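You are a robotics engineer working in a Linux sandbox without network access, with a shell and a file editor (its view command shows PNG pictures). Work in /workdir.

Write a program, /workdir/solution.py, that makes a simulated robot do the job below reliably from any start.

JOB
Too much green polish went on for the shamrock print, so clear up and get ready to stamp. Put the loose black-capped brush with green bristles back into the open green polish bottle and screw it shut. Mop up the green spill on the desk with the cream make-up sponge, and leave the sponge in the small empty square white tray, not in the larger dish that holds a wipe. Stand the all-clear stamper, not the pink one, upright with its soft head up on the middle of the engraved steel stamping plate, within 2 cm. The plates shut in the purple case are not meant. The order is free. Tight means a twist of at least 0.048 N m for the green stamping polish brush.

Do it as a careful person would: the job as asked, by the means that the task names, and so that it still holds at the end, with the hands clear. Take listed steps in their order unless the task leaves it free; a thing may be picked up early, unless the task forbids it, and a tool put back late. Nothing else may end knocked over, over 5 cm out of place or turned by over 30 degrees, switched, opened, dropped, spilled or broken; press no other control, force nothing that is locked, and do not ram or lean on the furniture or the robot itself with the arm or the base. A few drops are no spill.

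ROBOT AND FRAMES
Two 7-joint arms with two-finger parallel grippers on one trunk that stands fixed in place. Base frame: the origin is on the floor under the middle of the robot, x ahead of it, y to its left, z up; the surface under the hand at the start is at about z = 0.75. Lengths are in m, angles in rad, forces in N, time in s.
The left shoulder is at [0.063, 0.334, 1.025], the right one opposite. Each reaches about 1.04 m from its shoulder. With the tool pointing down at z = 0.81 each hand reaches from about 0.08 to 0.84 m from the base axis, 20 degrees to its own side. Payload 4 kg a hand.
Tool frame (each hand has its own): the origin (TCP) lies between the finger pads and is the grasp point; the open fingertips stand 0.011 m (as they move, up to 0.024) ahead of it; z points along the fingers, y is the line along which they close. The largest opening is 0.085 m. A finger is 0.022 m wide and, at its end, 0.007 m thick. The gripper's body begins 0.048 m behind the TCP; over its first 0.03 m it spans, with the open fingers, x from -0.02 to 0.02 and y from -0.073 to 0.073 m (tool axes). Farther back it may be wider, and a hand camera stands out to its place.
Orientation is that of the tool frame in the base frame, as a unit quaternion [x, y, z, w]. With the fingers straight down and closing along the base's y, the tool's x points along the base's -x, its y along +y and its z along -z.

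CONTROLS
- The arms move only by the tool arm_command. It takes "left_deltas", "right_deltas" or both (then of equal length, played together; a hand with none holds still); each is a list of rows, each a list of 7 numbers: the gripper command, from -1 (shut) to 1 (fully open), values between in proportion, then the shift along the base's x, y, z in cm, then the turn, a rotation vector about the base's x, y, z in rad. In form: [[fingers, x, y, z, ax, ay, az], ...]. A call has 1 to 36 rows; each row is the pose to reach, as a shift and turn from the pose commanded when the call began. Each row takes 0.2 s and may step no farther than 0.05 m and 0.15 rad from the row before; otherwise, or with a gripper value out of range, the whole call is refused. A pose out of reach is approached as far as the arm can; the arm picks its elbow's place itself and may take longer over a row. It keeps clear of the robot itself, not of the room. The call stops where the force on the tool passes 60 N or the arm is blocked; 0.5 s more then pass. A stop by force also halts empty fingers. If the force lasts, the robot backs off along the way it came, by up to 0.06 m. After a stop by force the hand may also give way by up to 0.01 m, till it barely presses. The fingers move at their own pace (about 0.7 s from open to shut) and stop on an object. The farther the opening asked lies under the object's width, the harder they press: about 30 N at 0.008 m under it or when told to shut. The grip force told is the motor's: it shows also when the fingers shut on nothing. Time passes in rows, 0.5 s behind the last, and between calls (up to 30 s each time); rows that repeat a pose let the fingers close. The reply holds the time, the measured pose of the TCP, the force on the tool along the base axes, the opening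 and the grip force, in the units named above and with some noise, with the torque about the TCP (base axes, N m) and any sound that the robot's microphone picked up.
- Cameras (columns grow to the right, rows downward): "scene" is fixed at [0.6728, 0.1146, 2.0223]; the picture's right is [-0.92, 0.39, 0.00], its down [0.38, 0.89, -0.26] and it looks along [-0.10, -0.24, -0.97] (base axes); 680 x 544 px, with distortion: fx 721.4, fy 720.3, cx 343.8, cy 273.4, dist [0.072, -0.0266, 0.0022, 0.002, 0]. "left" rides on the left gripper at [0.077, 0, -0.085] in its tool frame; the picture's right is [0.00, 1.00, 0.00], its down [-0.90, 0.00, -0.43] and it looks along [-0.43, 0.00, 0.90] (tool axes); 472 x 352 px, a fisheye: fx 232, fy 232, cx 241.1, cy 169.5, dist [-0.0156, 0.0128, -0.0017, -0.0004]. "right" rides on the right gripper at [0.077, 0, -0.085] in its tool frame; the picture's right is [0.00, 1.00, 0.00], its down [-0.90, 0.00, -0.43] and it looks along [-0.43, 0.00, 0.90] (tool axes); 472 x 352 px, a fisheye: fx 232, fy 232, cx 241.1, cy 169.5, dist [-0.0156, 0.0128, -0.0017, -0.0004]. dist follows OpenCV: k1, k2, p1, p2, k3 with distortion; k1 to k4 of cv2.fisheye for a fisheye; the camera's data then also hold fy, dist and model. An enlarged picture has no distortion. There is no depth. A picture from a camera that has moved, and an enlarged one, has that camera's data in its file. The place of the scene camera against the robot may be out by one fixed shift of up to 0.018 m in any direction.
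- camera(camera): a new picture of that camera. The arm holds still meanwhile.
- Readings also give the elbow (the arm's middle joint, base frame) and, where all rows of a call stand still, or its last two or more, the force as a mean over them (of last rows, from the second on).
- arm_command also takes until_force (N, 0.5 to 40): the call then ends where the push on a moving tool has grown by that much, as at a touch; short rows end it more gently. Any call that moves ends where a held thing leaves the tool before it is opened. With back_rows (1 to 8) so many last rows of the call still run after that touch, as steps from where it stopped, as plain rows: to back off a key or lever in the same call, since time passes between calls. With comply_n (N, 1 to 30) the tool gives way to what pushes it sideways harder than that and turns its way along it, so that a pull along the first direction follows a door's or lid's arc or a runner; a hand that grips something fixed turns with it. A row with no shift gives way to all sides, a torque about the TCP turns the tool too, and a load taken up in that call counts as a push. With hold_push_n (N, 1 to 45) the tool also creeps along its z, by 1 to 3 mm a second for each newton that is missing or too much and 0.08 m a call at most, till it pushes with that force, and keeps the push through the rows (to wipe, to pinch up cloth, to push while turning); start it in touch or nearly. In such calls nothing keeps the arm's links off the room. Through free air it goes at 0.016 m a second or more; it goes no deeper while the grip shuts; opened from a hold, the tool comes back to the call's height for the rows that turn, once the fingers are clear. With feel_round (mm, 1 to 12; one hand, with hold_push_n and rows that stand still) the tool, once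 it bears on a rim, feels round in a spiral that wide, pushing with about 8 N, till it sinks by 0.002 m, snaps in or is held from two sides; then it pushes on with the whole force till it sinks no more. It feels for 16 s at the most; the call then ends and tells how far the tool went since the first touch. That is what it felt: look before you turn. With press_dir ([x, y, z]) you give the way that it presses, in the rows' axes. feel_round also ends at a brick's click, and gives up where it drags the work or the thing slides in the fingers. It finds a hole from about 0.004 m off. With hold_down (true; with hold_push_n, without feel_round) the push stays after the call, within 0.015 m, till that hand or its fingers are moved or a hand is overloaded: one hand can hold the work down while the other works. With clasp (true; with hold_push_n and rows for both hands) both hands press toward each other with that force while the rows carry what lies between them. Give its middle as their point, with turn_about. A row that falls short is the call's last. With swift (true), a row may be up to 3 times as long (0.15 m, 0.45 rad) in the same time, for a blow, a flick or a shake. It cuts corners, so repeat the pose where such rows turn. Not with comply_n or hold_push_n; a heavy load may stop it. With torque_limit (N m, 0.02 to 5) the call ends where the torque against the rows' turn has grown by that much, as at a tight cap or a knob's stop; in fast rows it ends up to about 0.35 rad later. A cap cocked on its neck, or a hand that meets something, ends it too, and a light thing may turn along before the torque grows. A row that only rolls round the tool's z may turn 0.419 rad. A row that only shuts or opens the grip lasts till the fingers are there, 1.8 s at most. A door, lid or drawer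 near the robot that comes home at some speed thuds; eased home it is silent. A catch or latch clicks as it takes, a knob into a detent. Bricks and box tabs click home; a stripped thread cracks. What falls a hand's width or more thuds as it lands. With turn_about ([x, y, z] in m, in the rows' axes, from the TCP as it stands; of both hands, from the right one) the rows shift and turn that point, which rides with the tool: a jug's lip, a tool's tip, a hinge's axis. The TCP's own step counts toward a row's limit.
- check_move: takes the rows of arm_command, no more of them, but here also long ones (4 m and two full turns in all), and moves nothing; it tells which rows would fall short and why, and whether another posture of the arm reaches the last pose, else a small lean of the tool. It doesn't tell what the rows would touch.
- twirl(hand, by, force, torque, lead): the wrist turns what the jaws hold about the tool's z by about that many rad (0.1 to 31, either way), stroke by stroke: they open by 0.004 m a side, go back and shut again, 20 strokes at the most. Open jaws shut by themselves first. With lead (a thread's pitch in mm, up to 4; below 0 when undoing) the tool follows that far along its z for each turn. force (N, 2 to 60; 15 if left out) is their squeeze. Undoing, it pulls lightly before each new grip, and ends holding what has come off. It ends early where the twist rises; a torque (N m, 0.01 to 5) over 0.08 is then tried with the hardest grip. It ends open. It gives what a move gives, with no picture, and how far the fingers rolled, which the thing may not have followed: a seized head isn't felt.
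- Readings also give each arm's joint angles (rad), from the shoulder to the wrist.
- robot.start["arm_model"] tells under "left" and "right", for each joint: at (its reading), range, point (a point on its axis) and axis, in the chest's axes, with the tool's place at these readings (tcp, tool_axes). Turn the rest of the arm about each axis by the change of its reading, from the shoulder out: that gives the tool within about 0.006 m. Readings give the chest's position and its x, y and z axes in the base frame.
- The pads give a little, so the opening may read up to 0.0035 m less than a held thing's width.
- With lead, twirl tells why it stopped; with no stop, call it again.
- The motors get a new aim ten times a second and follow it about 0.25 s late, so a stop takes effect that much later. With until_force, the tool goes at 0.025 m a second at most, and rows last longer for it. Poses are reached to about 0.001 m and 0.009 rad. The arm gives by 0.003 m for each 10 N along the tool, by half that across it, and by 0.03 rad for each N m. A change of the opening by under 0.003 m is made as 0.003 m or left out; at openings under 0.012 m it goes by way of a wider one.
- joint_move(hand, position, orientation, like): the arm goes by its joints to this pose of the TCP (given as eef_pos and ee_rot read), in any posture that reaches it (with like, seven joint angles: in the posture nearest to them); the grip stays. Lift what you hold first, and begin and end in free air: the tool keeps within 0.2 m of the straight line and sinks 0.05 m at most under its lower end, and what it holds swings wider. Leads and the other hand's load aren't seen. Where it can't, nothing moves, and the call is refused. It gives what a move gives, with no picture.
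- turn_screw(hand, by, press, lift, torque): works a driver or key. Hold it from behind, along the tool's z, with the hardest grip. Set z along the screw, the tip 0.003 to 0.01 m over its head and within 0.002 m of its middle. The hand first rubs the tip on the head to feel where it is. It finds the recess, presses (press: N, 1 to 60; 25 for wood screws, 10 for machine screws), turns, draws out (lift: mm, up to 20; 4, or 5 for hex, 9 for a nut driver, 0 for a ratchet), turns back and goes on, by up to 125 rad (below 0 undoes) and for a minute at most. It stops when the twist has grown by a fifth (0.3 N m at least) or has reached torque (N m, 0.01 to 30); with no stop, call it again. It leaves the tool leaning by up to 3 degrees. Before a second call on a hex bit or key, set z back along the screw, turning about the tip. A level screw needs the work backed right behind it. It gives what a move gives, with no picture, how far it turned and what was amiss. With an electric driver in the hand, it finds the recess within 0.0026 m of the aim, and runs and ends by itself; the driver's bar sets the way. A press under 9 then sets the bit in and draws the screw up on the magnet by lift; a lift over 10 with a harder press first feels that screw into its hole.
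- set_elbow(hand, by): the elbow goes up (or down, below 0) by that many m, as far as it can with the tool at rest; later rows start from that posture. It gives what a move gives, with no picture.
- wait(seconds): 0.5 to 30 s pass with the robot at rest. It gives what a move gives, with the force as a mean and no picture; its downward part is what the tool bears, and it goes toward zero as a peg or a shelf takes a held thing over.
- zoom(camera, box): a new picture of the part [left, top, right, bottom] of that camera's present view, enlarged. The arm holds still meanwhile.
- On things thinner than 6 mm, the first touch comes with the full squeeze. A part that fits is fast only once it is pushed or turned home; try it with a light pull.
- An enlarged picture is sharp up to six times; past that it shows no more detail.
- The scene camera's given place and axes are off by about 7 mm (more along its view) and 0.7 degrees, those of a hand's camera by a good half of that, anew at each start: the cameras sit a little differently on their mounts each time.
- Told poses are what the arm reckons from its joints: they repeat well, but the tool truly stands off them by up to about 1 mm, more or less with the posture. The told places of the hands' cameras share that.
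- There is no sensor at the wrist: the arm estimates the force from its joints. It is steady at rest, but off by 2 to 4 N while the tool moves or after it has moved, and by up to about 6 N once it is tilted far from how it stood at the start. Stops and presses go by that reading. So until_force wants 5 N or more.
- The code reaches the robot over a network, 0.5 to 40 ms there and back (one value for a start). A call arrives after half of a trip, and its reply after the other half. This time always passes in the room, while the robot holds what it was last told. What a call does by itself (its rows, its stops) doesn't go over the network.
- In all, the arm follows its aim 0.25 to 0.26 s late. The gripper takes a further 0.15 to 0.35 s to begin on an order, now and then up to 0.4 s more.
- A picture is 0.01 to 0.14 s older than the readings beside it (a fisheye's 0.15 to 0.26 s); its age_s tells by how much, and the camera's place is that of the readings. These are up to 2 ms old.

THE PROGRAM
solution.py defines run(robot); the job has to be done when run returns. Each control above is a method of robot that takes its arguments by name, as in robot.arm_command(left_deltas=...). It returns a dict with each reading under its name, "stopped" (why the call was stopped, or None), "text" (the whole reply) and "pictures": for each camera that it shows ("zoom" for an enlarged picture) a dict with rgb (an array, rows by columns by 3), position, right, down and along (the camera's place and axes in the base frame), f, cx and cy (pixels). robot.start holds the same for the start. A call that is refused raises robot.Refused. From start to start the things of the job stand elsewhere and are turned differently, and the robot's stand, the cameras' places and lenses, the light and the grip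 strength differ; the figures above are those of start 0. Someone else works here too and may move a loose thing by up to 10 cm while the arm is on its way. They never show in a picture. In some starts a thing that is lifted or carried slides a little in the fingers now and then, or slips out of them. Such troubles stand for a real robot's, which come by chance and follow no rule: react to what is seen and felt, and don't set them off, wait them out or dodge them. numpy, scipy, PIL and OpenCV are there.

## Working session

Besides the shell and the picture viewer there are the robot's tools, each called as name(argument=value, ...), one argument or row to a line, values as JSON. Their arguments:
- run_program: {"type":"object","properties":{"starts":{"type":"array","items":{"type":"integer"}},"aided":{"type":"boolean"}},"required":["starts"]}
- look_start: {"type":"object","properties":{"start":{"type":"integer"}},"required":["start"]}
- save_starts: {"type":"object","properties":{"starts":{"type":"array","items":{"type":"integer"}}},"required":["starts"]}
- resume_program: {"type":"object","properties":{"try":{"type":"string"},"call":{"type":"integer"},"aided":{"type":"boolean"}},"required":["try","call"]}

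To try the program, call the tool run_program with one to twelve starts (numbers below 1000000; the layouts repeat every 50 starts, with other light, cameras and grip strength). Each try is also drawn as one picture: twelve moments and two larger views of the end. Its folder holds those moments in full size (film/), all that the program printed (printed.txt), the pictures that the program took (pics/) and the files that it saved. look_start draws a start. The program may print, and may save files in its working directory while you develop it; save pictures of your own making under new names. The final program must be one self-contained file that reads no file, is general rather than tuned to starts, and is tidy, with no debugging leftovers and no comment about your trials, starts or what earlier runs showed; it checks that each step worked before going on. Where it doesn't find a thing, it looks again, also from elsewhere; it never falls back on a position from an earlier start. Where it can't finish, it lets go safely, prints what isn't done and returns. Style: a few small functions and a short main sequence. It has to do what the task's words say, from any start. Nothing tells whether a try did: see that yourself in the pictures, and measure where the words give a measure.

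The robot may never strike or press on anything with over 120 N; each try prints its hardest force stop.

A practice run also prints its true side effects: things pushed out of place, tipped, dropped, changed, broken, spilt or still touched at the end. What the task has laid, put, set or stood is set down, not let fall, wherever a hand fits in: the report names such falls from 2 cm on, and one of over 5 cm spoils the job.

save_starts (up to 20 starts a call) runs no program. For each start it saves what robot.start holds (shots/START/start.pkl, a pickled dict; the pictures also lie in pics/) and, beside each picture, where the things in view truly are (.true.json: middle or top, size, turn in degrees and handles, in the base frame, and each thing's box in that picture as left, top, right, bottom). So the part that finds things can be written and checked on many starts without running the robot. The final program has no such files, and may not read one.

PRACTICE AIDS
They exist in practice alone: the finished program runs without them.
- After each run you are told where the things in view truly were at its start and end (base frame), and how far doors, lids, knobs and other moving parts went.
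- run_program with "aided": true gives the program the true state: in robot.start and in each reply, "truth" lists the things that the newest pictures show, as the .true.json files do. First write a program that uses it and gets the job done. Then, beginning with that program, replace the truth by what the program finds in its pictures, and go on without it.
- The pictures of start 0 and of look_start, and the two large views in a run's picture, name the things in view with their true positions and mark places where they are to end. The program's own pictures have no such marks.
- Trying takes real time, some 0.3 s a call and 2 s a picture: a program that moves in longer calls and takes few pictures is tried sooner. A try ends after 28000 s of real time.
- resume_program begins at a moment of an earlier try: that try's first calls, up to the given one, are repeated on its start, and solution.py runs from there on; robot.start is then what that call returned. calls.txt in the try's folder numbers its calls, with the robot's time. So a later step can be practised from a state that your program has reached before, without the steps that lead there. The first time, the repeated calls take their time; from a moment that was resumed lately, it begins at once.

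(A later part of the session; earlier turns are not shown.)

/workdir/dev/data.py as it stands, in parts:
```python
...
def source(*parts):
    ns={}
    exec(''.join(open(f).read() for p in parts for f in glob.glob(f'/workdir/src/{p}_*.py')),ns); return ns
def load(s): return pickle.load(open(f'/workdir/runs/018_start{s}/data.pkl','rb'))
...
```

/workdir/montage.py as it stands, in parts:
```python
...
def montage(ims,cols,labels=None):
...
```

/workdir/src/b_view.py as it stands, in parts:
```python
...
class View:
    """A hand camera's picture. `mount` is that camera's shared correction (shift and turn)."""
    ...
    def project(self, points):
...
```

```bash
cd /workdir; cat src/e_desk.py src/f_jobs.py dev/debug.py
```

```text
# ---------------------------------------------------------------- the desk: what is where, and moving among it

HOVER = 0.85        # at this height the hand passes over everything on the mat
LEANS = rad(np.arange(0, 50, 5))


class Desk:
    def __init__(self, robot):
        readings = dict(robot.start)
        self.mounts = np.zeros((2, 6))
        self.left = Hand(robot, "left", readings, self.mounts[0])
        self.right = Hand(robot, "right", readings, self.mounts[1])
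        self.views = []             # the latest survey
        self.known = {}             # name: pose (x, y, angle or height)
        self.held = None            # name of what the right hand holds
        self.taken_at = None        # the pose in which it took that
        self.bottle_home = None     # where the bottle belongs while it stands nearer for screwing
        self.tight = False

    def survey(self):
        """Photograph the work area with both hands, from several sides and heights."""
        self.views = []
        self.right.grip(Hand.OPEN)
        self.right.rise(HOVER)
        self.right.park()
        for hand, y in ((self.left, 0.0), (self.right, -0.25)):
            side = 90 * hand.outward
            for x, aside, z, heading, lean in [(0.34, 0, 0.95, 0, 0), (0.46, 0, 0.95, 0, 0), (0.58, 0, 0.95, 0, 0),
                                               (0.68, 0, 0.95, 0, 10), (0.8, 0, 0.95, 0, 28),
                                               (0.66, -0.03, 0.88, -side, 0), (0.62, -0.06, 0.92, side, 0)]:
                hand.move(np.array([x, y + aside * hand.outward, z]), tool(rad(heading), rad(lean)))
                self.views.append(hand.picture())
            hand.rise(1.0)
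            hand.park()

    def look(self, point, half, back, height=HOVER):
        """A close view of a point from the right hand, held `back` short of it."""
        hand = self.right
        poses = ((at_height(point, height) - (back + (height - point[2]) * np.tan(lean)) * level(way), tool(way, lean))
                 for lean in LEANS for way in bearing(point - hand.shoulder) + rad([0, 70, -70, 130]))
        pose = first((pose for pose in poses if hand.reaches(*pose)), "no place to look from")
        if self.held:
            self.carry(*pose)
        else:
            hand.rise(height)
            hand.move(*pose)
        return hand.zoom(point, half)

    def check(self, name, guess):
        """Look closely for a thing about this place, from two sides; gives its pose or None."""
        half = 0.085 if name == "plate" else 0.055
        for _ in range(2):
            point = at_height(guess, 0.77)
            views = [self.look(point, half, back) for back in (0.07, 0.0)]
            found = FINDERS[name](views, guess, half + 0.02)
            if not found:
                return None
            moved, guess = apart(found[0], guess), found[0]
            if moved < 0.025:
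                break
        self.known[name] = guess
        return guess

    def locate(self, name):
        """A thing's present pose: where it was last seen, else where a survey suggests."""
        if self.right.gap < 0.06:
            self.right.rise(HOVER)
            self.right.grip(Hand.OPEN)
        if name in self.known:
            if self.check(name, self.known.pop(name)) is not None:
                return self.known[name]
            self.survey()
        for guess in FINDERS[name](self.views, *WORK_AREA)[:4]:
            if self.check(name, guess) is not None:
                return self.known[name]
        raise Trouble(f"the {name} can't be found")

    def on_mat(self, points, margin):
        """Which of these points lie on the bare mat, `margin` from its edge, the plate and coloured things."""
        step = 0.002
        area = grid(*WORK_AREA, step, MAT)
        light = merged(self.views, lightness, area)
        mat = cv2.morphologyEx(((light > 0.1) & (light < 0.75)).astype(np.uint8), cv2.MORPH_CLOSE, np.ones((11, 11)))
        _, labels, stats, _ = cv2.connectedComponentsWithStats(mat)
        mat = (labels == 1 + stats[1:, cv2.CC_STAT_AREA].argmax()) & (merged(self.views, coloured, area) < 0.5)
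        mat &= outside(area, self.known["plate"], PLATE_SIZE) > 0.002
        depth = cv2.distanceTransform(mat.astype(np.uint8), cv2.DIST_L2, 5) * step
        cells = np.clip(np.round((points - area[0, 0]) / step).astype(int)[..., :2], 0, len(area) - 1)
        return depth[cells[..., 0], cells[..., 1]] > margin

    def free_spots(self, near, name):
        """Places on the mat with room for a thing, the nearest first."""
        radius = BULK[name][0]
        spots = grid(near, 0.3, 0.015, MAT).reshape(-1, 3)
        spots = spots[self.on_mat(spots, radius + 0.012)]
        spots = [spot for spot in spots if self.room(spot[None], radius, name) > 0.035]
        return sorted(spots, key=lambda spot: apart(spot, near))

    def room(self, middles, radii, but):
        """The least room between these balls and the known things but one."""
        gaps = [np.hypot(np.maximum(apart(middles, self.known[name]) - radius, 0),
                         np.maximum(middles[:, 2] - top, 0)) - radii
                for name, (radius, top) in BULK.items() if name in self.known and name != but]
        return np.min(gaps) if gaps else 1.0

    def fits(self, pos, rot, gap, name):
        """Whether the right hand can take up this pose at a thing without touching others."""
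        return self.right.reaches(pos, rot) and self.room(*hand_balls(pos, rot, gap), name) > 0.006

    def take(self, name, pos, rot, wide, narrow, width):
        """Come down on a thing with the gap `wide` and close to `narrow`; the fingers have to read about `width`."""
        hand = self.right
        hand.rise(HOVER)
        hand.gap = wide
        hand.move(at_height(pos, HOVER), rot)
        hand.move(pos + 0.03 * UP, rot, step=0.015)
        if hand.lower(pos) > 0.003:
            raise Trouble(f"the fingers met something above the {name}")
        self.held, self.taken_at = name, (pos, rot)
        if abs(hand.grip(narrow) - width) > 0.005:
            raise Trouble(f"the fingers missed the {name}")

    def carry(self, pos, rot):
        """Take the held thing to a pose, round whatever stands in its way."""
        hand, start = self.right, (self.right.pos, self.right.rot)

        def room(pose):
            below = pose[0] - UP * (self.taken_at[0][2] - MAT)
            return min(self.room(*hand_balls(*pose, hand.read("opening")), self.held),
                       self.room(below[None] - 0.004 * UP + BULK[self.held][0] * UP, BULK[self.held][0], self.held),
                       1.0 if hand.reaches(*pose) else -0.001)

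        def worth(route):
            legs = list(zip([start, *route], route))
            tightest = min(room(pose) for leg in legs for pose in hand.between(*leg, 0.015))
            return 30 * min(tightest, 0.015) - sum(apart(a[0], b[0]) for a, b in legs)

        path = hand.between(start, (pos, rot), 0.01)
        middle, halfway = path[len(path) // 2]
        routes = [[(pos, rot)]]
        if min(map(room, path)) < 0.015:
            routes += [[(via, halfway), (pos, rot)] for via in grid(middle, 0.12, 0.03, middle[2]).reshape(-1, 3)]
        for pose in max(routes, key=worth):
            hand.move(*pose, step=0.015)

    def set_down(self, z, gap):
        """Lower the held thing till the TCP is at z, let go and draw back."""
        hand = self.right
        if hand.lower(at_height(hand.pos, z)) > 0.006:
            raise Trouble(f"something is under the {self.held}")
        self.release(gap)

    def release(self, gap):
        self.known[self.held][:2] = self.right.pos[:2]
        self.right.grip(gap)
        self.held = None
        self.right.rise(HOVER)

    def let_go(self):
        """Put down what may still be held, and clear the desk of both hands."""
        hand = self.right
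        if self.held and hand.read("opening") > 0.005:
            pos, rot = self.taken_at
            if rot[:, 2] @ hand.rot[:, 2] < 0.98 and self.held == "brush":
                hand.rise(HOVER + 0.02)
                hand.move(at_height(pos, HOVER), rot, step=0.015)
            hand.lower(at_height(hand.pos, pos[2]))
        if self.held:
            self.release(hand.read("opening") + 0.016)
        hand.rise(HOVER + 0.03)
        self.left.park()


# ---------------------------------------------------------------- the spill

SPONGE_GRIP = DESK + 0.032      # height of the TCP when the held sponge just rests on the desk


def spill_marks(desk, spill, backs):
    """Points of the desk about the spill that are still green."""
    points = grid(spill, 0.05, 0.0005, DESK)
    views = [desk.look(spill, 0.055, back, SPONGE_GRIP + 0.04) for back in backs]
    marks = np.any([view.sample(green_film(view), points) > 0.5 for view in views], axis=0)
    return points[cv2.morphologyEx(marks.astype(np.uint8), cv2.MORPH_OPEN, np.ones((2, 2))) > 0]


def dab(desk, marks, rot):
    """Press the sponge on the marks, on as many at a time as it covers."""
    way, marks = bearing(rot[:, 0]), marks[::1 + len(marks) // 600]
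    for _ in range(3):
        covers = [outside(marks, [*mark[:2], way], SPONGE_SIZE[:2] - 0.006) < 0 for mark in marks]
        under = max(covers, key=np.sum)
        spot = marks[under].mean(axis=0)
        desk.carry(at_height(spot, SPONGE_GRIP + 0.012), rot)
        desk.right.lower(at_height(spot, SPONGE_GRIP - 0.004), force=9)
        desk.right.call("wait", seconds=1.5)
        desk.right.rise(SPONGE_GRIP + 0.012)
        marks = marks[~under]
        if not len(marks):
            break


def take_sponge(desk):
    """Grip the sponge lightly across its width; gives the hand's lean."""
    sponge = desk.locate("sponge")
    pos = at_height(sponge, SPONGE_GRIP)
    ways = sorted(sponge[2] + rad([0, 180]), key=lambda way: abs(wrap(way - 0.5)))
    way, lean = first(((way, lean * sign) for lean in LEANS[:7] for way in ways for sign in (1, -1)
                       if desk.fits(pos, tool(way, lean * sign), 0.05, "sponge")), "no way to grip the sponge")
    desk.take("sponge", pos, tool(way, lean), 0.05, 0.02, 0.021)
    desk.right.rise(SPONGE_GRIP + 0.02)
    return lean


def sponge_in_tray(desk):
    tray = desk.locate("tray")
    sponge = desk.check("sponge", tray)
    return sponge is not None and outside(lying_sponge(sponge)[0][1], tray, (0.06, 0.06)).max() < 0


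def mop_spill(desk):
    tray = desk.locate("tray")
    if "spill" not in desk.known:
        desk.known["spill"] = first(blobs(desk.views, green, *WORK_AREA, DESK, 1.3e-3), "the spill can't be found")
    spill = at_height(desk.known["spill"], DESK)
    lean = take_sponge(desk)
    for _ in range(8):
        marks = spill_marks(desk, spill, [0.075])
        if not len(marks):
            marks = spill_marks(desk, spill, [0.055])
        if not len(marks):
            break
        dab(desk, marks, tool(bearing(spill - desk.right.shoulder), lean))
    view = desk.look(at_height(tray, DESK), 0.06, 0.07, SPONGE_GRIP + 0.04)
    tray = desk.known["tray"] = first(find_tray([view], tray, 0.06), "the tray is gone from its place")
    pos = at_height(tray, SPONGE_GRIP + 0.02)
    ways = sorted(tray[2] + rad([0, 90, 180, 270]), key=lambda way: abs(wrap(way - 0.5)))
    desk.carry(pos, first((tool(way, lean) for way in ways if desk.right.reaches(pos, tool(way, lean))),
                          "the tray is out of reach"))
    desk.set_down(SPONGE_GRIP + 0.001, 0.036)
    if not sponge_in_tray(desk):
        raise Trouble("the sponge doesn't lie in the tray")
    if len(marks):
        raise Trouble("some polish is still on the desk")


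# ---------------------------------------------------------------- the brush and the bottle

SLANT = rad(55)     # gripped at this lean, the brush hangs straight when the hand leans 35 degrees the other way


def floor_at(desk, point):
    on_plate = outside(at_height(point, 0), desk.known["plate"], PLATE_SIZE) < 0.012
    return PLATE if on_plate else MAT


def slanted_grip(desk, brush):
    """The hand's pose for taking the lying brush by its cap from behind."""
    pos = at_height(brush, floor_at(desk, brush) + 0.0245) - (BRUSH_LENGTH / 2 + 0.002) * level(brush[2])
    return pos, tool(brush[2], SLANT)


def turn_brush(desk, brush):
    """Lay the brush on the mat with its bristles pointing away from the robot."""
    def grip(pose, flip, lean):
        cap = at_height(pose, 0) - (BRUSH_LENGTH - CAP_LENGTH) / 2 * level(pose[2])
        height = floor_at(desk, pose) + 0.0255 + 0.011 * abs(np.sin(lean))
        return cap + height * UP - np.tan(lean) * 0.018 * level(pose[2] + flip), tool(pose[2] + flip, lean)

    grips = [(flip, lean * sign) for lean in LEANS[:8] for flip in (0, np.pi) for sign in (1, -1)
             if desk.fits(*grip(brush, flip, lean * sign), 0.036, "brush")][:4]
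    goals = (np.r_[spot[:2], way] for spot in desk.free_spots(brush, "brush") for way in rad([-30, 0, 30, -55, 60]))
    goal, how = first(((goal, how) for goal in goals for how in grips
                       if desk.fits(*grip(goal, *how), 0.036, "brush") and abs(wrap(goal[2] + how[0] - 0.5)) < 2.6
                       and all(desk.fits(*slanted_grip(desk, goal + [0, 0, off]), 0.045, "brush")
                               for off in (-0.2, 0.2))), "no place to turn the brush")
    desk.take("brush", *grip(brush, *how), 0.036, 0, 0.0158)
    pos, rot = grip(goal, *how)
    desk.right.rise(pos[2] + 0.012)
    desk.carry(pos + 0.012 * UP, rot)
    desk.set_down(pos[2], 0.032)
    desk.known["brush"] = goal


def take_brush(desk):
    """Grip the brush at a slant; gives its tip and axis in the tool's frame."""
    for _ in range(3):
        brush = desk.locate("brush")
        pos, rot = slanted_grip(desk, brush)
        if desk.fits(pos, rot, 0.036, "brush"):
            desk.take("brush", pos, rot, 0.036, 0, 0.0158)
            tip = at_height(brush, floor_at(desk, brush) + CAP_RADIUS) + BRUSH_LENGTH / 2 * level(brush[2])
            return (tip - pos) @ rot, level(brush[2]) @ rot
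        turn_brush(desk, brush)
    raise Trouble("the brush won't lie so that it can be taken")


def insertion_poses(desk, mouth, tip):
    """The right hand's axes for hanging the brush in the bottle, and the left hand's pose for a view across that."""
    def in_sight(way):
        return desk.room(mouth - 0.02 * UP + np.outer([0.04, 0.06, 0.08], level(way) + 0.4 * UP), 0.012, "bottle") > 0

    for way, side in product(rad([-140, 175, -120, 155, -100, -70]), rad([110, 90, 130, 70, 150])):
        rot = tool(way, SLANT - np.pi / 2)
        watch = at_height(mouth + 0.25 * level(side), 0.885), tool(side + np.pi, rad(60))
        wrist = watch[0] - Hand.WRIST * watch[1][:, 2]
        if (abs(np.sin(way - side)) > 0.7 and in_sight(way) and in_sight(side) and wrist[0] > 0.28
                and desk.left.reaches(*watch)
                and all(desk.fits(mouth + up * UP - rot @ tip, rot, 0.036, "bottle") for up in (-0.026, 0.03))):
            return rot, watch
    raise Trouble("no way to bring the brush to the bottle")


def see_brush_and_bottle(desk, mouth, tip, axis):
    """Both cameras' measure of the bottle's mouth, and of the held brush's tip and axis in the tool's frame."""
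    hand = desk.right
    views = [each.zoom(mouth + 0.003 * UP, 0.045) for each in (hand, desk.left)]
    foot, cover = fit(views, open_bottle, list(grid(mouth, 0.012, 0.006, MAT).reshape(-1, 3)), [0.002] * 3)
    if cover < 0.55:
        raise Trouble("the bottle is gone from its place")
    guesses = []
    for swing, along, across in product(rad(np.arange(-24, 25, 6)), (-0.004, 0, 0.004), (-0.003, 0, 0.003)):
        rot = hand.rot @ turn([0, swing, 0])
        point = hand.pos + rot @ (tip + along * axis + across * np.cross(axis, [0, 1, 0]))
        guesses.append(np.r_[point, swing_to(-UP, rot @ axis)[:2]])
    brush, cover = fit(views, lambda pose: [(None, open_bottle(foot)[0][1]), *hanging_brush(pose)], guesses,
                       [0.001, 0.001, 0.002, 0.05, 0.05])
    if cover < 0.55:
        raise Trouble("the brush can't be seen in the fingers")
    return foot + MOUTH * UP, (brush[:3] - hand.pos) @ hand.rot, turn([*brush[3:], 0]) @ -UP @ hand.rot


def insert_brush(desk):
    hand = desk.right
    tip, axis = take_brush(desk)
    desk.known.pop("brush")
    mouth = at_height(desk.known["bottle"], MAT + MOUTH)
    rot, watch = insertion_poses(desk, mouth, tip)
    hand.rise(HOVER + 0.015)
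    hand.move(mouth + 0.028 * UP - rot @ tip, rot, step=0.015)
    desk.left.move(watch[0] + 0.1 * UP, watch[1])
    desk.left.move(*watch)
    for _ in range(8):
        mouth, tip, axis = see_brush_and_bottle(desk, mouth, tip, axis)
        desk.known["bottle"] = at_height(mouth, 0)
        off, tilt = hand.pos + hand.rot @ tip - mouth, swing_to(hand.rot @ axis, -UP)
        if apart(off, [0, 0]) < 0.0012 and off[2] < 0.016 and np.linalg.norm(tilt) < rad(4):
            depth = off[2] + MOUTH + BRUSH_LENGTH - CAP_LOOSE
            if hand.lower(hand.pos - at_height(off, depth)) < 0.004:
                break
            hand.rise(mouth[2] + 0.012 - (hand.rot @ tip)[2], step=0.005)
        else:
            rot = turn(tilt if np.linalg.norm(tilt) > rad(2.5) else 0 * tilt) @ hand.rot
            hand.move(mouth + 0.012 * UP - rot @ tip, rot, step=0.008)
    else:
        raise Trouble("the brush won't go into the bottle")
    hand.grip(0.036)
    desk.held = None
    hand.rise(HOVER + 0.03)
    desk.left.rise(1.0)
    desk.left.park()


def shift_upright(desk, name, goal, z, width):
    """Move a round thing upright to `goal`, with the TCP at z above its foot."""
    start = desk.known[name]
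    ends = [at_height(point, floor_at(desk, point) + z) for point in (start, goal)]
    outward = bearing(max(ends, key=lambda end: apart(end, desk.right.shoulder)) - desk.right.shoulder)
    way, lean = first(((way, lean) for lean in LEANS for way in outward + rad([0, 25, -25, 50, -50, 90, -90])
                       if all(desk.fits(end, tool(way, lean), width + 0.02, name) for end in ends)),
                      f"no way to grip the {name}")
    rot, back = tool(way, lean), 0.01 * np.tan(lean) * level(way)
    desk.take(name, ends[0] - back, rot, width + 0.02, 0, width)
    desk.right.rise(PLATE + z + 0.006, step=0.005)
    desk.carry(at_height(goal, PLATE + z + 0.006) - back, rot)
    desk.set_down(ends[1][2] - 0.0005, width + 0.016)


def can_twist_at(desk, point, margin):
    pos = at_height(point, HOVER)
    return (desk.right.reaches(pos + margin * level(bearing(pos - desk.right.shoulder)), tool(0))
            and all(desk.fits(at_height(point, MAT + 0.061), tool(way), 0.03, "bottle") for way in range(6)))


def twist_cap(desk, bottle):
    """One stroke clockwise, pressing down so that the mat holds the bottle until the cap is tight."""
    hand = desk.right
    way = bearing(at_height(bottle, 0) - hand.shoulder) + rad(130)
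    desk.take("bottle", at_height(bottle, MAT + 0.061), tool(way), 0.032, 0, 0.0158)
    stopped = hand.play([(np.zeros(3), -0.14 * np.clip(row - 2, 0, 32) * UP) for row in range(36)], hold_push_n=23)
    desk.release(0.032)
    if stopped:
        raise Trouble(stopped)


def screw_shut(desk, bottle):
    """Turn until the cap has sunk all the way and a further stroke takes it no lower."""
    for stroke in range(8):
        before = bottle[2]
        twist_cap(desk, bottle)
        bottle = desk.locate("bottle")
        if stroke >= 2 and 0 < bottle[2] < (CAP_LOOSE + CAP_SHUT) / 2 and before - bottle[2] < 0.0008:
            return
    raise Trouble("the cap won't screw down")


def close_bottle(desk):
    bottle = desk.locate("bottle")
    if not bottle[2]:
        insert_brush(desk)
        bottle = desk.locate("bottle")
        if not bottle[2]:
            raise Trouble("the brush isn't in the bottle")
    if not desk.tight:
        if not can_twist_at(desk, bottle, 0.0):
            if desk.bottle_home is None:
                desk.bottle_home = bottle.copy()
            spots = (spot for spot in desk.free_spots(bottle, "bottle") if can_twist_at(desk, spot, 0.02))
            shift_upright(desk, "bottle", first(spots, "no place to screw the bottle shut"), 0.03, 0.026)
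            bottle = desk.locate("bottle")
        screw_shut(desk, bottle)
        desk.tight = True
    if desk.bottle_home is not None:
        shift_upright(desk, "bottle", desk.bottle_home, 0.03, 0.026)
        if apart(desk.locate("bottle"), desk.bottle_home) > 0.015:
            raise Trouble("the bottle isn't back in its place")
        desk.bottle_home = None


# ---------------------------------------------------------------- the stamper

def stand_stamper(desk):
    for _ in range(3):
        plate = desk.locate("plate")
        if apart(desk.locate("stamper"), plate) < 0.008:
            return
        if desk.room(at_height(plate, PLATE)[None], BULK["stamper"][0], "stamper") < 0:
            raise Trouble("something else lies on the middle of the plate")
        shift_upright(desk, "stamper", plate, 0.032, 0.032)
    raise Trouble("the stamper won't stay on the middle of the plate")


# ---------------------------------------------------------------- the job

def get_bearings(desk):
    desk.left.unfold()
    desk.right.unfold()
    desk.survey()
    calibrate(desk.views, desk.mounts)
    for name in ("plate", "stamper", "bottle", "brush"):
        desk.locate(name)


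def attempt(desk, step, tries=5):
    """Run a step; after trouble, let go safely, look afresh and try again. Gives what went wrong last, or None."""
    trouble = None
    for _ in range(tries):
        try:
            if trouble:
                desk.let_go()
            step(desk)
            return None
        except Trouble as error:
            trouble = str(error)
            print(f"{step.__name__}: {trouble}")
    return trouble


def run(robot):
    desk = Desk(robot)
    for step, result in [(get_bearings, "the things aren't all found"),
                         (mop_spill, "the spill isn't mopped up with the sponge left in the tray"),
                         (close_bottle, "the polish isn't screwed shut in its place"),
                         (stand_stamper, "the stamper doesn't stand on the plate")]:
        trouble = attempt(desk, step)
        if trouble:
            print(f"Not done: {result} ({trouble}).")
    attempt(desk, Desk.let_go)


# ================= development only
import pickle, time, traceback
np.set_printoptions(precision=4, suppress=True, linewidth=200)
LOG = []; TRUTH = {}; N = [0]
NAMES = {'stamping polish bottle': 'bottle', 'green stamping polish brush': 'brush', 'nail stamper': 'stamper',
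         'bead tray': 'tray', 'make-up sponge': 'sponge', 'spring stamping plate': 'plate'}
def note(reply):
    for t in reply.get('truth') or []:
        n = NAMES.get(t['name']); c = t.get('centre')
        if n == 'bottle' and abs(t['foot_top_z'][0] - 0.762) < 0.0015 and c[0] > 0.88 or n == 'bottle' and t['foot_top_z'][0] > 0.775: continue
        if n == 'stamper' and t['size'][2] != 0.05: continue
        if n == 'stamper' and abs(t['foot_top_z'][0] - 0.75) < 0.0005 and 'plate' in TRUTH and c[0] > 0.86 and c[1] < -0.25: continue
        if n:
            if n in TRUTH and np.linalg.norm(np.subtract(TRUTH[n]['centre'], c)) > 0.012 and n != DESKS[0].held: print(f'   [{N[0]}] TRUTH {n} moved', TRUTH[n]['centre'], '->', c, 'tilt', t.get('tilt'))
            TRUTH[n] = t
class Spy:
    def __init__(s, r): s.r = r; s.start = r.start; s.Refused = r.Refused
    def __getattr__(s, name):
        def f(**kw):
            reply = getattr(s.r, name)(**kw); N[0] += 1; note(reply)
            if reply.get('stopped') and 'until_force' not in kw or 'heard' in reply['text']:
                print(f'   [{N[0]}] {name}', reply.get('stopped'), [l for l in reply['text'].split('\n') if 'heard' in l], reply.get('right_eef_pos'))
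            return reply
        return f
DESKS = []
def _wrap():
    g = globals()
    def finder(name, f):
        def h(views, near, half):
            t = time.process_time(); out = f(views, near, half)
            if not views[0].fisheye: LOG.append(('find', name, [(v.picture, v.mount.copy()) for v in views], near, half, out, dict(TRUTH)))
            else: LOG.append(('survey', name, [(v.picture, v.mount.copy()) for v in views], near, half, out, dict(TRUTH)))
            T = TRUTH.get(name)
            e = [np.round((o[:2] - T['centre'][:2]) * 1000, 1).tolist() if T else o[:2].round(3).tolist() for o in out[:3]]
            extra = (round(out[0][2] * 1000, 1), TRUTH.get('brush', {}).get('foot_top_z'), (TRUTH['brush']['yaw'] - T['yaw']) % 360) if out and name == 'bottle' and T and 'brush' in TRUTH else ''
            print(f'[{N[0]}]', 'survey' if views[0].fisheye else 'close', name, e, extra, f'{time.process_time() - t:.1f}s')
            return out
        return h
    for k in list(FINDERS): FINDERS[k] = finder(k, FINDERS[k])
    see = see_brush_and_bottle; fit0 = fit; last = []
    def fit1(views, *a):
        r = fit0(views, *a); last.append((views, r)); del last[:-2]; return r
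    def see1(desk, *a):
        try: m, tip, axis = see(desk, *a)
        finally: LOG.append(('insert', [(v.picture, v.mount.copy()) for v in last[-1][0]], [l[1] for l in last], desk.right.pos, desk.right.rot, dict(TRUTH)))
        h = desk.right
        print(f'[{N[0]}] see off', np.round((h.pos + h.rot @ tip - m) * 1000, 1), 'axis', h.rot @ axis, 'mouth', m, 'cover', [round(float(l[1][1]), 2) for l in last], TRUTH.get('bottle', {}).get('centre'), TRUTH.get('brush', {}).get('centre'), TRUTH.get('brush', {}).get('tilt'))
        return m, tip, axis
    g['fit'] = fit1; g['see_brush_and_bottle'] = see1
    marks = spill_marks
    def marks1(*a):
        m = marks(*a); print(f'[{N[0]}] marks mm2', len(m) / 4); return m
    g['spill_marks'] = marks1
    take, lower, init, cal = Desk.take, Hand.lower, Desk.__init__, calibrate
    def take1(s, name, pos, rot, *a):
        try: take(s, name, pos, rot, *a)
        finally:
            h, sw = heading_and_swing(rot)
            print(f'[{N[0]}] take', name, pos, f'heading {np.degrees(h):.0f} lean {np.degrees(np.linalg.norm(sw)):.0f}', s.right.read('opening'), s.right.read('grip_force'), np.round(s.right.read('joint angles'), 1))
    def lower1(s, pos, *a, **k):
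        r = lower(s, pos, *a, **k)
        if r > 0.001 or DESKS[0].held == 'brush': print(f'[{N[0]}] lower short by {r * 1000:.1f}', np.round((s.pos - pos)[:2] * 1000, 1), s.read('wrist_force'), np.round(s.read('joint angles'), 1))
        return r
    def init1(s, r): init(s, r); DESKS.append(s)
    def cal1(v, m):
        t = time.process_time(); cal(v, m); print('mounts', np.round(m * 1000, 1).tolist(), f'{time.process_time() - t:.1f}s')
    Desk.take, Hand.lower, Desk.__init__, g['calibrate'] = take1, lower1, init1, cal1
_wrap()
_run = run
def run(robot):
    try: _run(Spy(robot))
    except Exception: traceback.print_exc(); print(traceback.format_exc())
    finally:
        print('calls', N[0], 'clock', DESKS[0].right.readings['clock'])
        pickle.dump(LOG, open('log.pkl', 'wb'))
```

```bash
cd /workdir; ls runs; cat runs/019_start3/printed.txt | grep -v "TRUTH bottle" | cut -c1-220; python - <<'E'
import json,glob
f=sorted(glob.glob('shots/3/*.true.json')+glob.glob('shots/3/pics/*.true.json'))
print(f)
for t in json.load(open([x for x in f if 'scene' in x][0])):
    print({k:v for k,v in t.items() if k not in('box',)})
E
```

```text
003_start0
004_start1
005_start1
006_start0
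007_start0
008_start3
009_start3
010_start3
011_start3
012_start3
013_start3
014_start3
015_start3
016_start1
017_start1
018_start10
018_start11
018_start12
018_start13
018_start14
018_start15
018_start4
018_start5
018_start6
018_start7
018_start8
018_start9
019_start3
mounts [[3.9, -3.7, 2.3, -4.7, -0.5, -6.2], [0.7, -2.0, 7.2, -3.0, 4.5, -3.7]] 11.1s
[41] survey plate [[-0.8, -1.0], [224.8, -55.0], [-124.4, 158.6]]  15.6s
[45] close plate [[-0.8, -1.0]]  7.3s
[45] survey stamper [[0.2, -0.2], [294.2, 195.4], [189.8, -282.2]]  2.4s
[49] close stamper [[-0.3, -0.2]]  0.1s
[49] survey bottle [[-234.4, -160.8], [-470.5, 63.5], [-237.2, -62.9]] (np.float64(0.0), [0.754, 0.769], 200.0) 2.5s
[53] close bottle [[-234.8, -105.8]] (np.float64(0.0), [0.754, 0.769], 191.0) 2.4s
[53] survey brush [[-19.4, -20.8]]  1.9s
[57] close brush [[0.3, 0.8]]  1.1s
[61] close brush [[0.0, 0.2]]  0.8s
[61] survey tray [[0.8, -0.2], [225.2, -11.0], [262.4, 37.0]]  3.3s
[65] close tray [[-0.7, -0.2]]  1.1s
[65] survey sponge [[1.3, -4.0], [-158.5, -15.2], [409.4, -561.2]]  1.8s
[69] close sponge [[-0.3, -0.2]]  0.4s
[73] take sponge [0.4097 0.1398 0.782 ] heading 110 lean 0 0.0213 2.3 [ 0.7  1.  -0.6  1.3  0.6  1.   0.6]
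[76] marks mm2 1672.25
[78] lower short by 1.5 [0.9 0. ] [-1.9, 0.0, 1.5] [ 0.6  0.8 -0.3  1.7  0.3  0.7 -0.3]
[82] lower short by 1.3 [0.2 0.5] [-2.4, -1.8, 4.4] [ 0.5  0.8 -0.3  1.7  0.3  0.7 -0.2]
[86] lower short by 1.4 [ 0.2 -0.7] [-2.1, 0.2, 3.8] [ 0.6  0.8 -0.3  1.7  0.3  0.7 -0.3]
[90] marks mm2 114.75
[92] lower short by 1.3 [0.2 1. ] [-1.3, 0.5, 2.1] [ 0.5  0.8 -0.3  1.7  0.3  0.7 -0.2]
[96] lower short by 2.1 [ 0.7 -0.2] [-1.1, 1.8, 3.2] [ 0.7  0.8 -0.3  1.7  0.3  0.7 -0.3]
[100] lower short by 2.1 [0.1 0.7] [-2.2, -0.6, 1.4] [ 0.6  0.8 -0.3  1.7  0.3  0.7 -0.2]
[104] marks mm2 27.5
[106] lower short by 1.7 [-0.  -0.4] [-2.4, 0.8, 2.4] [ 0.5  0.8 -0.3  1.7  0.3  0.7 -0.2]
[110] lower short by 1.8 [0.6 0.2] [-1.9, -0.1, 2.4] [ 0.7  0.8 -0.3  1.7  0.3  0.7 -0.3]
[114] marks mm2 0.0
[116] marks mm2 0.0
[120] lower short by 1.1 [0.2 0. ] [-1.4, 0.7, 1.1] [ 0.4  0.6 -0.2  2.   0.2  0.5 -0.4]
[127] close tray [[-1.2, -0.7]]  1.1s
[131] close sponge [[-1.6, -1.3]]  0.5s
[135] close bottle [[-234.2, -105.1]] (np.float64(0.0), [0.754, 0.769], 191.0) 1.7s
[139] close brush [[0.0, -0.2]]  0.9s
[143] take brush [ 0.6681 -0.1181  0.7795] heading -135 lean 0 0.0152 24.5 [ 0.5  1.1  0.4  1.  -0.4  1.1 -2.5]
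[146] lower short by -0.2 [-0.3 -0.6] [-1.5, -0.4, 0.0] [ 0.3  1.1  0.   0.8 -0.   1.2 -0.8]
[153] close brush [[-0.9, -0.3]]  1.0s
[157] take brush [ 0.6967 -0.1571  0.7765] heading -30 lean 55 0.0156 24.9 [ 1.1  1.3  0.9  1.6  0.4  0.2 -1.8]
[164] see off [-0.1 -0.5 30.5] axis [ 0.0095 -0.0112 -0.9999] mouth [ 0.6549 -0.2327  0.7851] cover [0.8, 0.71] [0.656, -0.233, 0.768] [0.656, -0.233, 0.837] 0
[167] see off [-0.8 -0.7 11.3] axis [-0.001  -0.0163 -0.9999] mouth [ 0.6548 -0.2323  0.7854] cover [0.81, 0.72] [0.656, -0.233, 0.768] [0.656, -0.233, 0.818] 0
[169] lower short by 5.9 [1.2 0.2] [-4.3, 1.1, 0.0] [-0.4  0.8 -0.6  1.8 -0.3  0.1 -2. ]
[172] see off [ 0.7 -0.6 11. ] axis [-0.0059 -0.0122 -0.9999] mouth [ 0.6562 -0.2318  0.7863] cover [0.78, 0.73] [0.657, -0.232, 0.768] [0.658, -0.233, 0.819] 1
[174] lower short by 1.5 [-0.1 -0.3] [-3.8, 0.1, 1.1] [-0.4  0.8 -0.6  1.8 -0.3  0.1 -2. ]
[184] close bottle [[-232.8, -105.1]] (np.float64(58.3), [0.76, 0.808], 296.0) 0.9s
[188] take bottle [ 0.6572 -0.2331  0.813 ] heading 140 lean 0 0.016 25.0 [-0.3  1.2 -1.1  1.2  1.   1.3  1.7]
[197] close bottle [[-229.2, -103.6]] (np.float64(58.2), [0.758, 0.806], 41.0) 0.6s
[201] take bottle [ 0.6608 -0.2316  0.813 ] heading 140 lean 0 0.016 25.2 [-0.2  1.1 -0.9  1.1  0.9  1.3  1.8]
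[210] close bottle [[-224.9, -103.6]] (np.float64(54.7), [0.756, 0.804], 140.0) 1.1s
[214] take bottle [ 0.6651 -0.2316  0.813 ] heading 140 lean 0 0.0163 24.5 [-0.2  1.1 -0.8  1.1  0.8  1.2  1.8]
[223] close bottle [[-218.2, -104.9]] (np.float64(54.4), [0.756, 0.804], 259.0) 0.9s
[227] take bottle [ 0.6718 -0.2329  0.813 ] heading 139 lean 0 0.0152 24.6 [-0.1  1.1 -0.7  1.1  0.7  1.2  1.9]
[236] close bottle [[-211.6, -107.0]] (np.float64(54.6), [0.756, 0.804], 5.0) 0.9s
[240] take bottle [ 0.6784 -0.235   0.813 ] heading 139 lean 0 0.0163 24.6 [-0.1  1.1 -0.6  1.1  0.6  1.2  2. ]
[249] close bottle [[-205.0, -108.2]] (np.float64(54.0), [0.756, 0.804], 127.0) 1.1s
[253] close plate [[-0.3, -0.5]]  7.4s
[257] close stamper [[-0.8, -0.7]]  0.1s
[261] take stamper [ 0.5292 -0.0897  0.784 ] heading 20 lean 0 0.0319 24.9 [ 0.4  0.8 -0.1  1.5  0.1  0.8 -0.2]
[271] close plate [[-0.8, -1.5]]  5.9s
[275] close stamper [[-1.0, -1.1]]  0.1s
calls 277 clock 510.9
['shots/3/pics/000_left.true.json', 'shots/3/pics/000_right.true.json', 'shots/3/pics/000_scene.true.json']Traceback (most recent call last):
  File "<stdin>", line 5, in <module>
AttributeError: 'str' object has no attribute 'items'
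```

```bash
cd /workdir; python - <<'E'
import json,glob
d=json.load(open('shots/3/pics/000_scene.true.json'))
print(type(d), list(d)[:10])
ts=d['things'] if 'things' in d else d
for t in ts:
    print({k:v for k,v in t.items() if k not in('box',)})
E
ls runs/019_start3; head -30 runs/019_start3/calls.txt | cut -c1-200
```

```text
<class 'dict'> ['time_s', 'things']
{'name': 'stamping polish bottle', 'centre': [0.656, -0.233, 0.768], 'size': [0.026, 0.026, 0.034], 'yaw': 18.0, 'tilt': 0, 'foot_top_z': [0.752, 0.785]}
{'name': 'make-up sponge', 'centre': [0.41, 0.14, 0.761], 'corners': [[0.43, 0.125, 0.759], [0.416, 0.164, 0.765], [0.39, 0.155, 0.757], [0.405, 0.116, 0.764]], 'top_z': 0.772}
{'name': 'bead tray', 'centre': [0.424, -0.131, 0.755], 'size': [0.06, 0.06, 0.011], 'yaw': 17.0, 'tilt': 0, 'foot_top_z': [0.75, 0.761]}
{'name': 'nail stamper', 'centre': [0.529, -0.089, 0.777], 'size': [0.032, 0.032, 0.05], 'yaw': -18.0, 'tilt': 0, 'foot_top_z': [0.752, 0.802]}
{'name': 'spring stamping plate', 'centre': [0.668, -0.117, 0.753], 'size': [0.125, 0.065, 0.002], 'yaw': -128.0, 'tilt': 0, 'foot_top_z': [0.752, 0.754]}
{'name': 'remover pump lid', 'centre': [0.757, 0.19, 0.849], 'handles': [[0.73, 0.19, 0.852]], 'moves': 'turns', 'axis': [0.0, 1.0, 0.0], 'pivot': [0.786, 0.19, 0.851], 'now': 0.1, 'shut_open': [0.0, 150.0]}
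{'name': 'lint-free wipe', 'centre': [0.645, 0.182, 0.755], 'corners': [[0.68, 0.154, 0.755], [0.67, 0.213, 0.755], [0.609, 0.211, 0.755], [0.619, 0.152, 0.755]], 'top_z': 0.755, 'own_corners': [[0.609, 0.211, 0.755], [0.619, 0.152, 0.755], [0.68, 0.154, 0.755], [0.67, 0.213, 0.755]], 'lies_open': 1.0}
{'name': 'wipe dish', 'centre': [0.64, 0.185, 0.754], 'size': [0.085, 0.085, 0.008], 'yaw': -86.0, 'tilt': 0, 'foot_top_z': [0.75, 0.758]}
{'name': 'scraper card', 'centre': [0.705, 0.048, 0.752], 'size': [0.08, 0.05, 0.001], 'yaw': -12.0, 'tilt': 0, 'foot_top_z': [0.752, 0.752]}
{'name': 'remover pump bottle', 'centre': [0.761, 0.19, 0.8], 'size': [0.056, 0.057, 0.1], 'yaw': -90.0, 'tilt': 0, 'foot_top_z': [0.75, 0.85]}
{'name': 'small hand towel', 'centre': [0.613, 0.338, 0.753], 'corners': [[0.712, 0.435, 0.753], [0.513, 0.441, 0.753], [0.507, 0.244, 0.753], [0.706, 0.238, 0.753]], 'top_z': 0.754, 'own_corners': [[0.513, 0.441, 0.753], [0.507, 0.244, 0.753], [0.706, 0.238, 0.753], [0.712, 0.435, 0.753]], 'lies_open': 1.0}
{'name': 'flowered table mat', 'centre': [0.655, -0.1, 0.751], 'size': [0.435, 0.285, 0.002], 'yaw': -90.0, 'tilt': 0, 'foot_top_z': [0.75, 0.752]}
{'name': 'green stamping polish brush', 'centre': [0.661, -0.125, 0.762], 'size': [0.015, 0.015, 0.048], 'yaw': 116.0, 'tilt': 90, 'foot_top_z': [0.754, 0.769]}
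{'name': 'lint roller', 'centre': [0.822, 0.23, 0.776], 'size': [0.217, 0.051, 0.051], 'yaw': -90.0, 'tilt': 0, 'foot_top_z': [0.75, 0.801], 'handles': [[0.822, 0.286, 0.776]]}
{'name': 'remover bottle cap', 'centre': [0.93, 0.145, 0.858], 'size': [0.024, 0.024, 0.016], 'yaw': -80.0, 'tilt': 0, 'foot_top_z': [0.85, 0.866]}
{'name': 'white stamping polish brush', 'centre': [0.89, 0.04, 0.786], 'size': [0.015, 0.015, 0.048], 'yaw': -102.0, 'tilt': 0, 'foot_top_z': [0.762, 0.81]}
calls.txt
film
film.png
log.pkl
pics
printed.txt
solution.py
1 7.6 s joint_move
2 9.3 s arm_command
3 16.9 s joint_move
4 18.6 s arm_command
5 19.5 s arm_command
6 20.4 s arm_command
7 23.5 s arm_command
8 23.5 s camera
9 25.0 s arm_command
10 25.0 s camera
11 26.3 s arm_command
12 26.3 s camera
13 27.7 s arm_command
14 27.7 s camera
15 29.0 s arm_command
16 29.0 s camera
17 33.0 s arm_command
18 33.0 s camera
19 38.0 s arm_command
20 39.3 s arm_command
21 39.3 s camera
22 40.9 s arm_command
23 45.6 s arm_command
24 50.1 s arm_command
25 52.1 s arm_command
26 52.1 s camera
27 53.7 s arm_command
28 53.7 s camera
29 55.0 s arm_command
30 55.0 s camera
```

View /workdir/runs/019_start3/film.png

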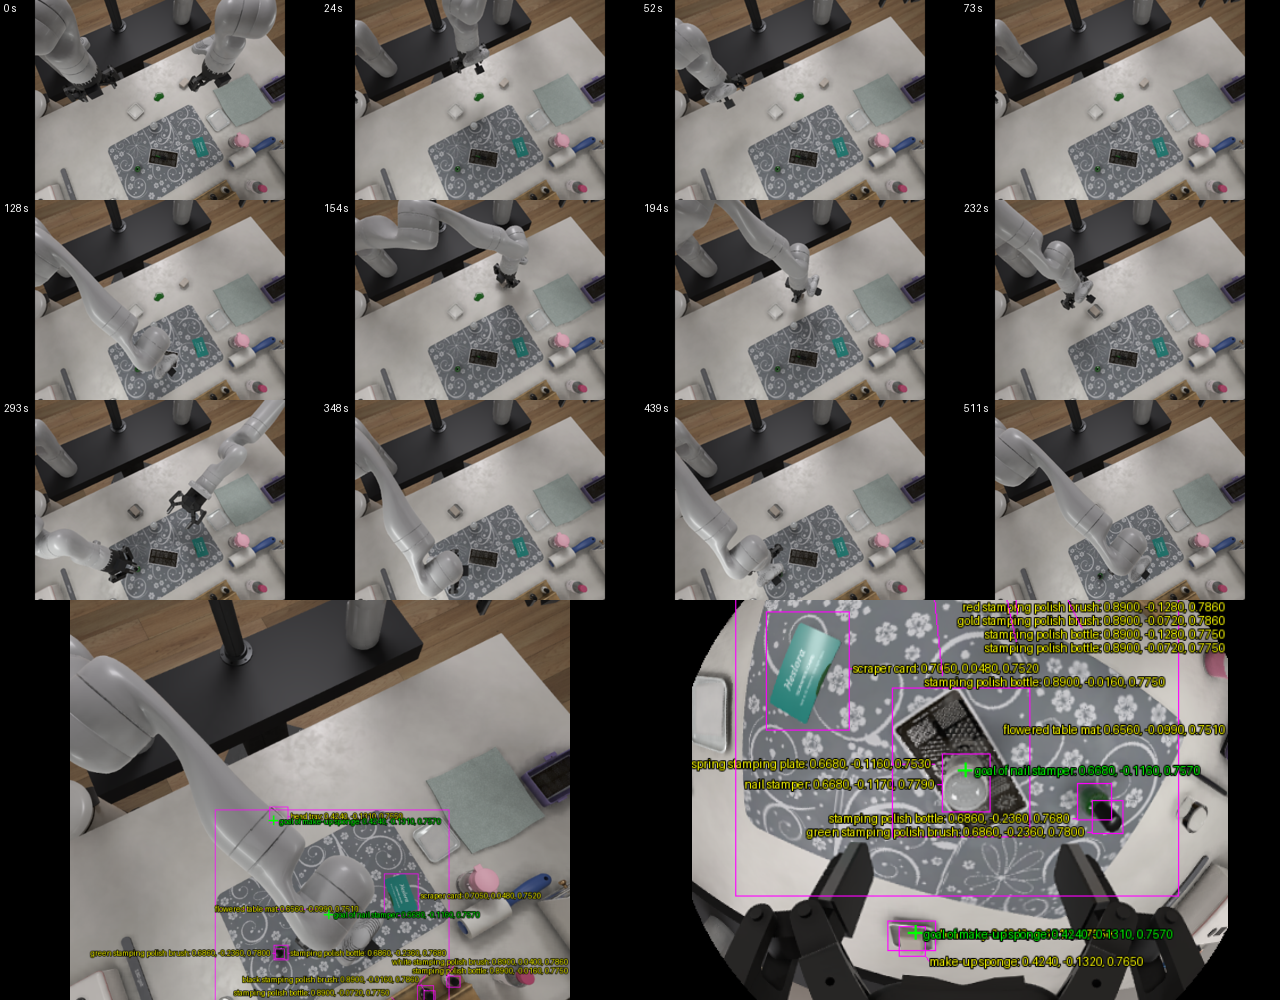

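```bash
cd /workdir; python - <<'E'
import json,glob,collections
c=collections.defaultdict(set)
for s in range(40):
    fs=glob.glob(f'shots/{s}/pics/*.true.json')
    for f in fs:
        for t in json.load(open(f))['things']:
            if t['name'] in('stamping polish bottle','nail stamper','bead tray'):
                c[t['name']].add((tuple(t['size']),tuple(t['foot_top_z']), t['centre'][0]>0.86))
for k,v in c.items(): print(k,v)
for s in (0,1,2,3):
  print(s, sorted({(t['name'],tuple(t['centre'])) for f in glob.glob(f'shots/{s}/pics/*.true.json') for t in json.load(open(f))['things'] if 'stamper' in t['name'] or 'polish bottle' in t['name']}))
E
```

```text
stamping polish bottle {((0.026, 0.026, 0.034), (0.752, 0.785), True), ((0.026, 0.026, 0.034), (0.752, 0.785), False)}
bead tray {((0.06, 0.06, 0.011), (0.75, 0.761), False)}
nail stamper {((0.032, 0.032, 0.05), (0.752, 0.802), False), ((0.032, 0.032, 0.05), (0.752, 0.802), True)}
0 [('nail stamper', (0.745, -0.282, 0.777)), ('stamping polish bottle', (0.778, -0.204, 0.768))]
1 [('nail stamper', (0.678, -0.059, 0.777)), ('stamping polish bottle', (0.687, -0.229, 0.768))]
2 [('nail stamper', (0.627, -0.203, 0.777)), ('stamping polish bottle', (0.66, -0.298, 0.768))]
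3 [('nail stamper', (0.529, -0.089, 0.777)), ('stamping polish bottle', (0.656, -0.233, 0.768))]
```

```bash
cd /workdir; cat dev/data.py; cat dev/t5.py | head -40; cat montage.py
```

```text
import pickle,numpy as np,sys,os,time,cv2,glob
sys.path.insert(0,'/workdir')
from montage import montage
np.set_printoptions(precision=4,suppress=True,linewidth=200)
def source(*parts):
    ns={}
    exec(''.join(open(f).read() for p in parts for f in glob.glob(f'/workdir/src/{p}_*.py')),ns); return ns
def load(s): return pickle.load(open(f'/workdir/runs/018_start{s}/data.pkl','rb'))
def views(s,View):
    D=load(s); M=pickle.load(open('/workdir/dev/mounts.pkl','rb'))[s]
    return D,M,[View(p,M[k]) for k,side in enumerate(('left','right')) for p in D['survey'][side]]
from data import *
import warnings; warnings.simplefilter('ignore')
G=source('a','b','c'); globals().update(G)
def draw(v,shape,pose,c=(0,0,255),half=110):
    im=v.rgb.astype(np.uint8)[...,::-1].copy()
    for col,p in shape(pose):
        uv=v.project(p); cv2.polylines(im,[cv2.convexHull((uv*16).astype(np.int32))],True,c,1,cv2.LINE_AA,4)
    m=np.concatenate([v.project(p) for _,p in shape(pose)]).mean(0)
    return cv2.resize(cv2.getRectSubPix(im,(2*half,2*half),tuple(m)),(310,310))
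if __name__=='__main__':
  ims=[[],[],[]]
  for s in range(4,16):
    D,M,V=views(s,View); T=D['truth']; t0=time.time()
    n='stamping polish bottle'; v=View(D['close'][n]['zoom'],M[1]); c=np.array(T[n]['centre'][:2])
    p,q=fit([v],open_bottle,c+[.003,-.003],0.003); ims[0].append(draw(v,open_bottle,p))
    o=[np.round((p-c)*1000,1),round(q,2)]
    n='green stamping polish brush'; v=View(D['close'][n]['zoom'],M[1]); c=np.array(T[n]['centre'][:2])
    g=np.r_[c-0.024*level(rad(-128))[:2],rad(-128)]
    p,q=fit([v],lying_brush,g+[.002,.002,.05],np.array([.002,.002,.05])); ims[1].append(draw(v,lying_brush,p))
    o+=[np.round((p[:2]+0.024*level(p[2])[:2]-c)*1000,1),round(np.degrees(p[2]),1),round(q,2)]
    n='make-up sponge'; v=View(D['close'][n]['zoom'],M[1]); c=np.array(T[n]['centre'][:2])
    p,q=fit([v],lying_sponge,np.r_[c+.003,rad(100)],np.array([.003,.003,.15])); ims[2].append(draw(v,lying_sponge,p,half=140))
    o+=[np.round((p[:2]-c)*1000,1),round(np.degrees(p[2]),1),round(q,2)]
    print(s,*o,round(time.time()-t0,1))
  cv2.imwrite('../view/a.png',montage(ims[0]+ims[1][:6]+ims[2][:6],6))
import sys,cv2,numpy as np
def montage(ims,cols,labels=None):
    h=max(i.shape[0] for i in ims); w=max(i.shape[1] for i in ims)
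    rows=(len(ims)+cols-1)//cols
    M=np.zeros((rows*h,cols*w,3),np.uint8)
    for k,i in enumerate(ims):
        if i.ndim==2: i=cv2.cvtColor(i,cv2.COLOR_GRAY2BGR)
        r,c=divmod(k,cols); M[r*h:r*h+i.shape[0],c*w:c*w+i.shape[1]]=i
        if labels: cv2.putText(M,str(labels[k]),(c*w+3,r*h+14),0,0.5,(0,255,255),1)
    return M
if __name__=='__main__':
    out=sys.argv[1]; cols=int(sys.argv[2]); fs=sys.argv[3:]
    cv2.imwrite(out,montage([cv2.imread(f) for f in fs],cols,[f[-28:] for f in fs]))
```

```bash
cd /workdir/dev; cat > lg.py <<'E'
from data import *
import warnings; warnings.simplefilter('ignore')
G=source('a','b','c'); globals().update(G)
def log(run): return pickle.load(open(glob.glob(f'/workdir/runs/{run}*/log.pkl')[0],'rb'))
def V(e): return [View(p,m) for p,m in (e[2] if e[0]!='insert' else e[1])]
def draw(v,shape,pose,c=(0,0,255),half=110,gamma=1.0,size=310):
    im=(255*(v.rgb/255)**gamma).astype(np.uint8)[...,::-1].copy()
    for col,p in shape(pose):
        uv=v.project(p); cv2.polylines(im,[cv2.convexHull((uv*16).astype(np.int32))],True,c,1,cv2.LINE_AA,4)
    m=np.concatenate([v.project(p) for _,p in shape(pose)]).mean(0)
    return cv2.resize(cv2.getRectSubPix(im,(2*half,2*half),tuple(m)),(size,size))
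def show(ims,cols,labels=None,name='a'): cv2.imwrite(f'/workdir/view/{name}.png',montage(ims,cols,labels))
E
cat > t20.py <<'E'
from lg import *
L=[e for e in log('019') if e[0]=='find' and e[1]=='bottle' and e[5][0][2]>0]
ims=[]
for e in L[:3]:
    for v in V(e): ims.append(draw(v,capped_bottle,e[5][0],gamma=0.6,half=120,size=420))
    print(e[5][0], e[6]['brush'])
show(ims,3)
E
python t20.py
```

```text
[ 0.6605 -0.2316  0.0583] {'name': 'green stamping polish brush', 'centre': [0.658, -0.233, 0.784], 'size': [0.015, 0.015, 0.048], 'yaw': -139.0, 'tilt': 0, 'foot_top_z': [0.76, 0.808]}
[ 0.6649 -0.2307  0.0582] {'name': 'green stamping polish brush', 'centre': [0.661, -0.232, 0.782], 'size': [0.015, 0.015, 0.048], 'yaw': -34.0, 'tilt': 0, 'foot_top_z': [0.758, 0.806]}
[ 0.6716 -0.2319  0.0547] {'name': 'green stamping polish brush', 'centre': [0.666, -0.231, 0.78], 'size': [0.015, 0.015, 0.048], 'yaw': 65.0, 'tilt': 0, 'foot_top_z': [0.756, 0.804]}
```

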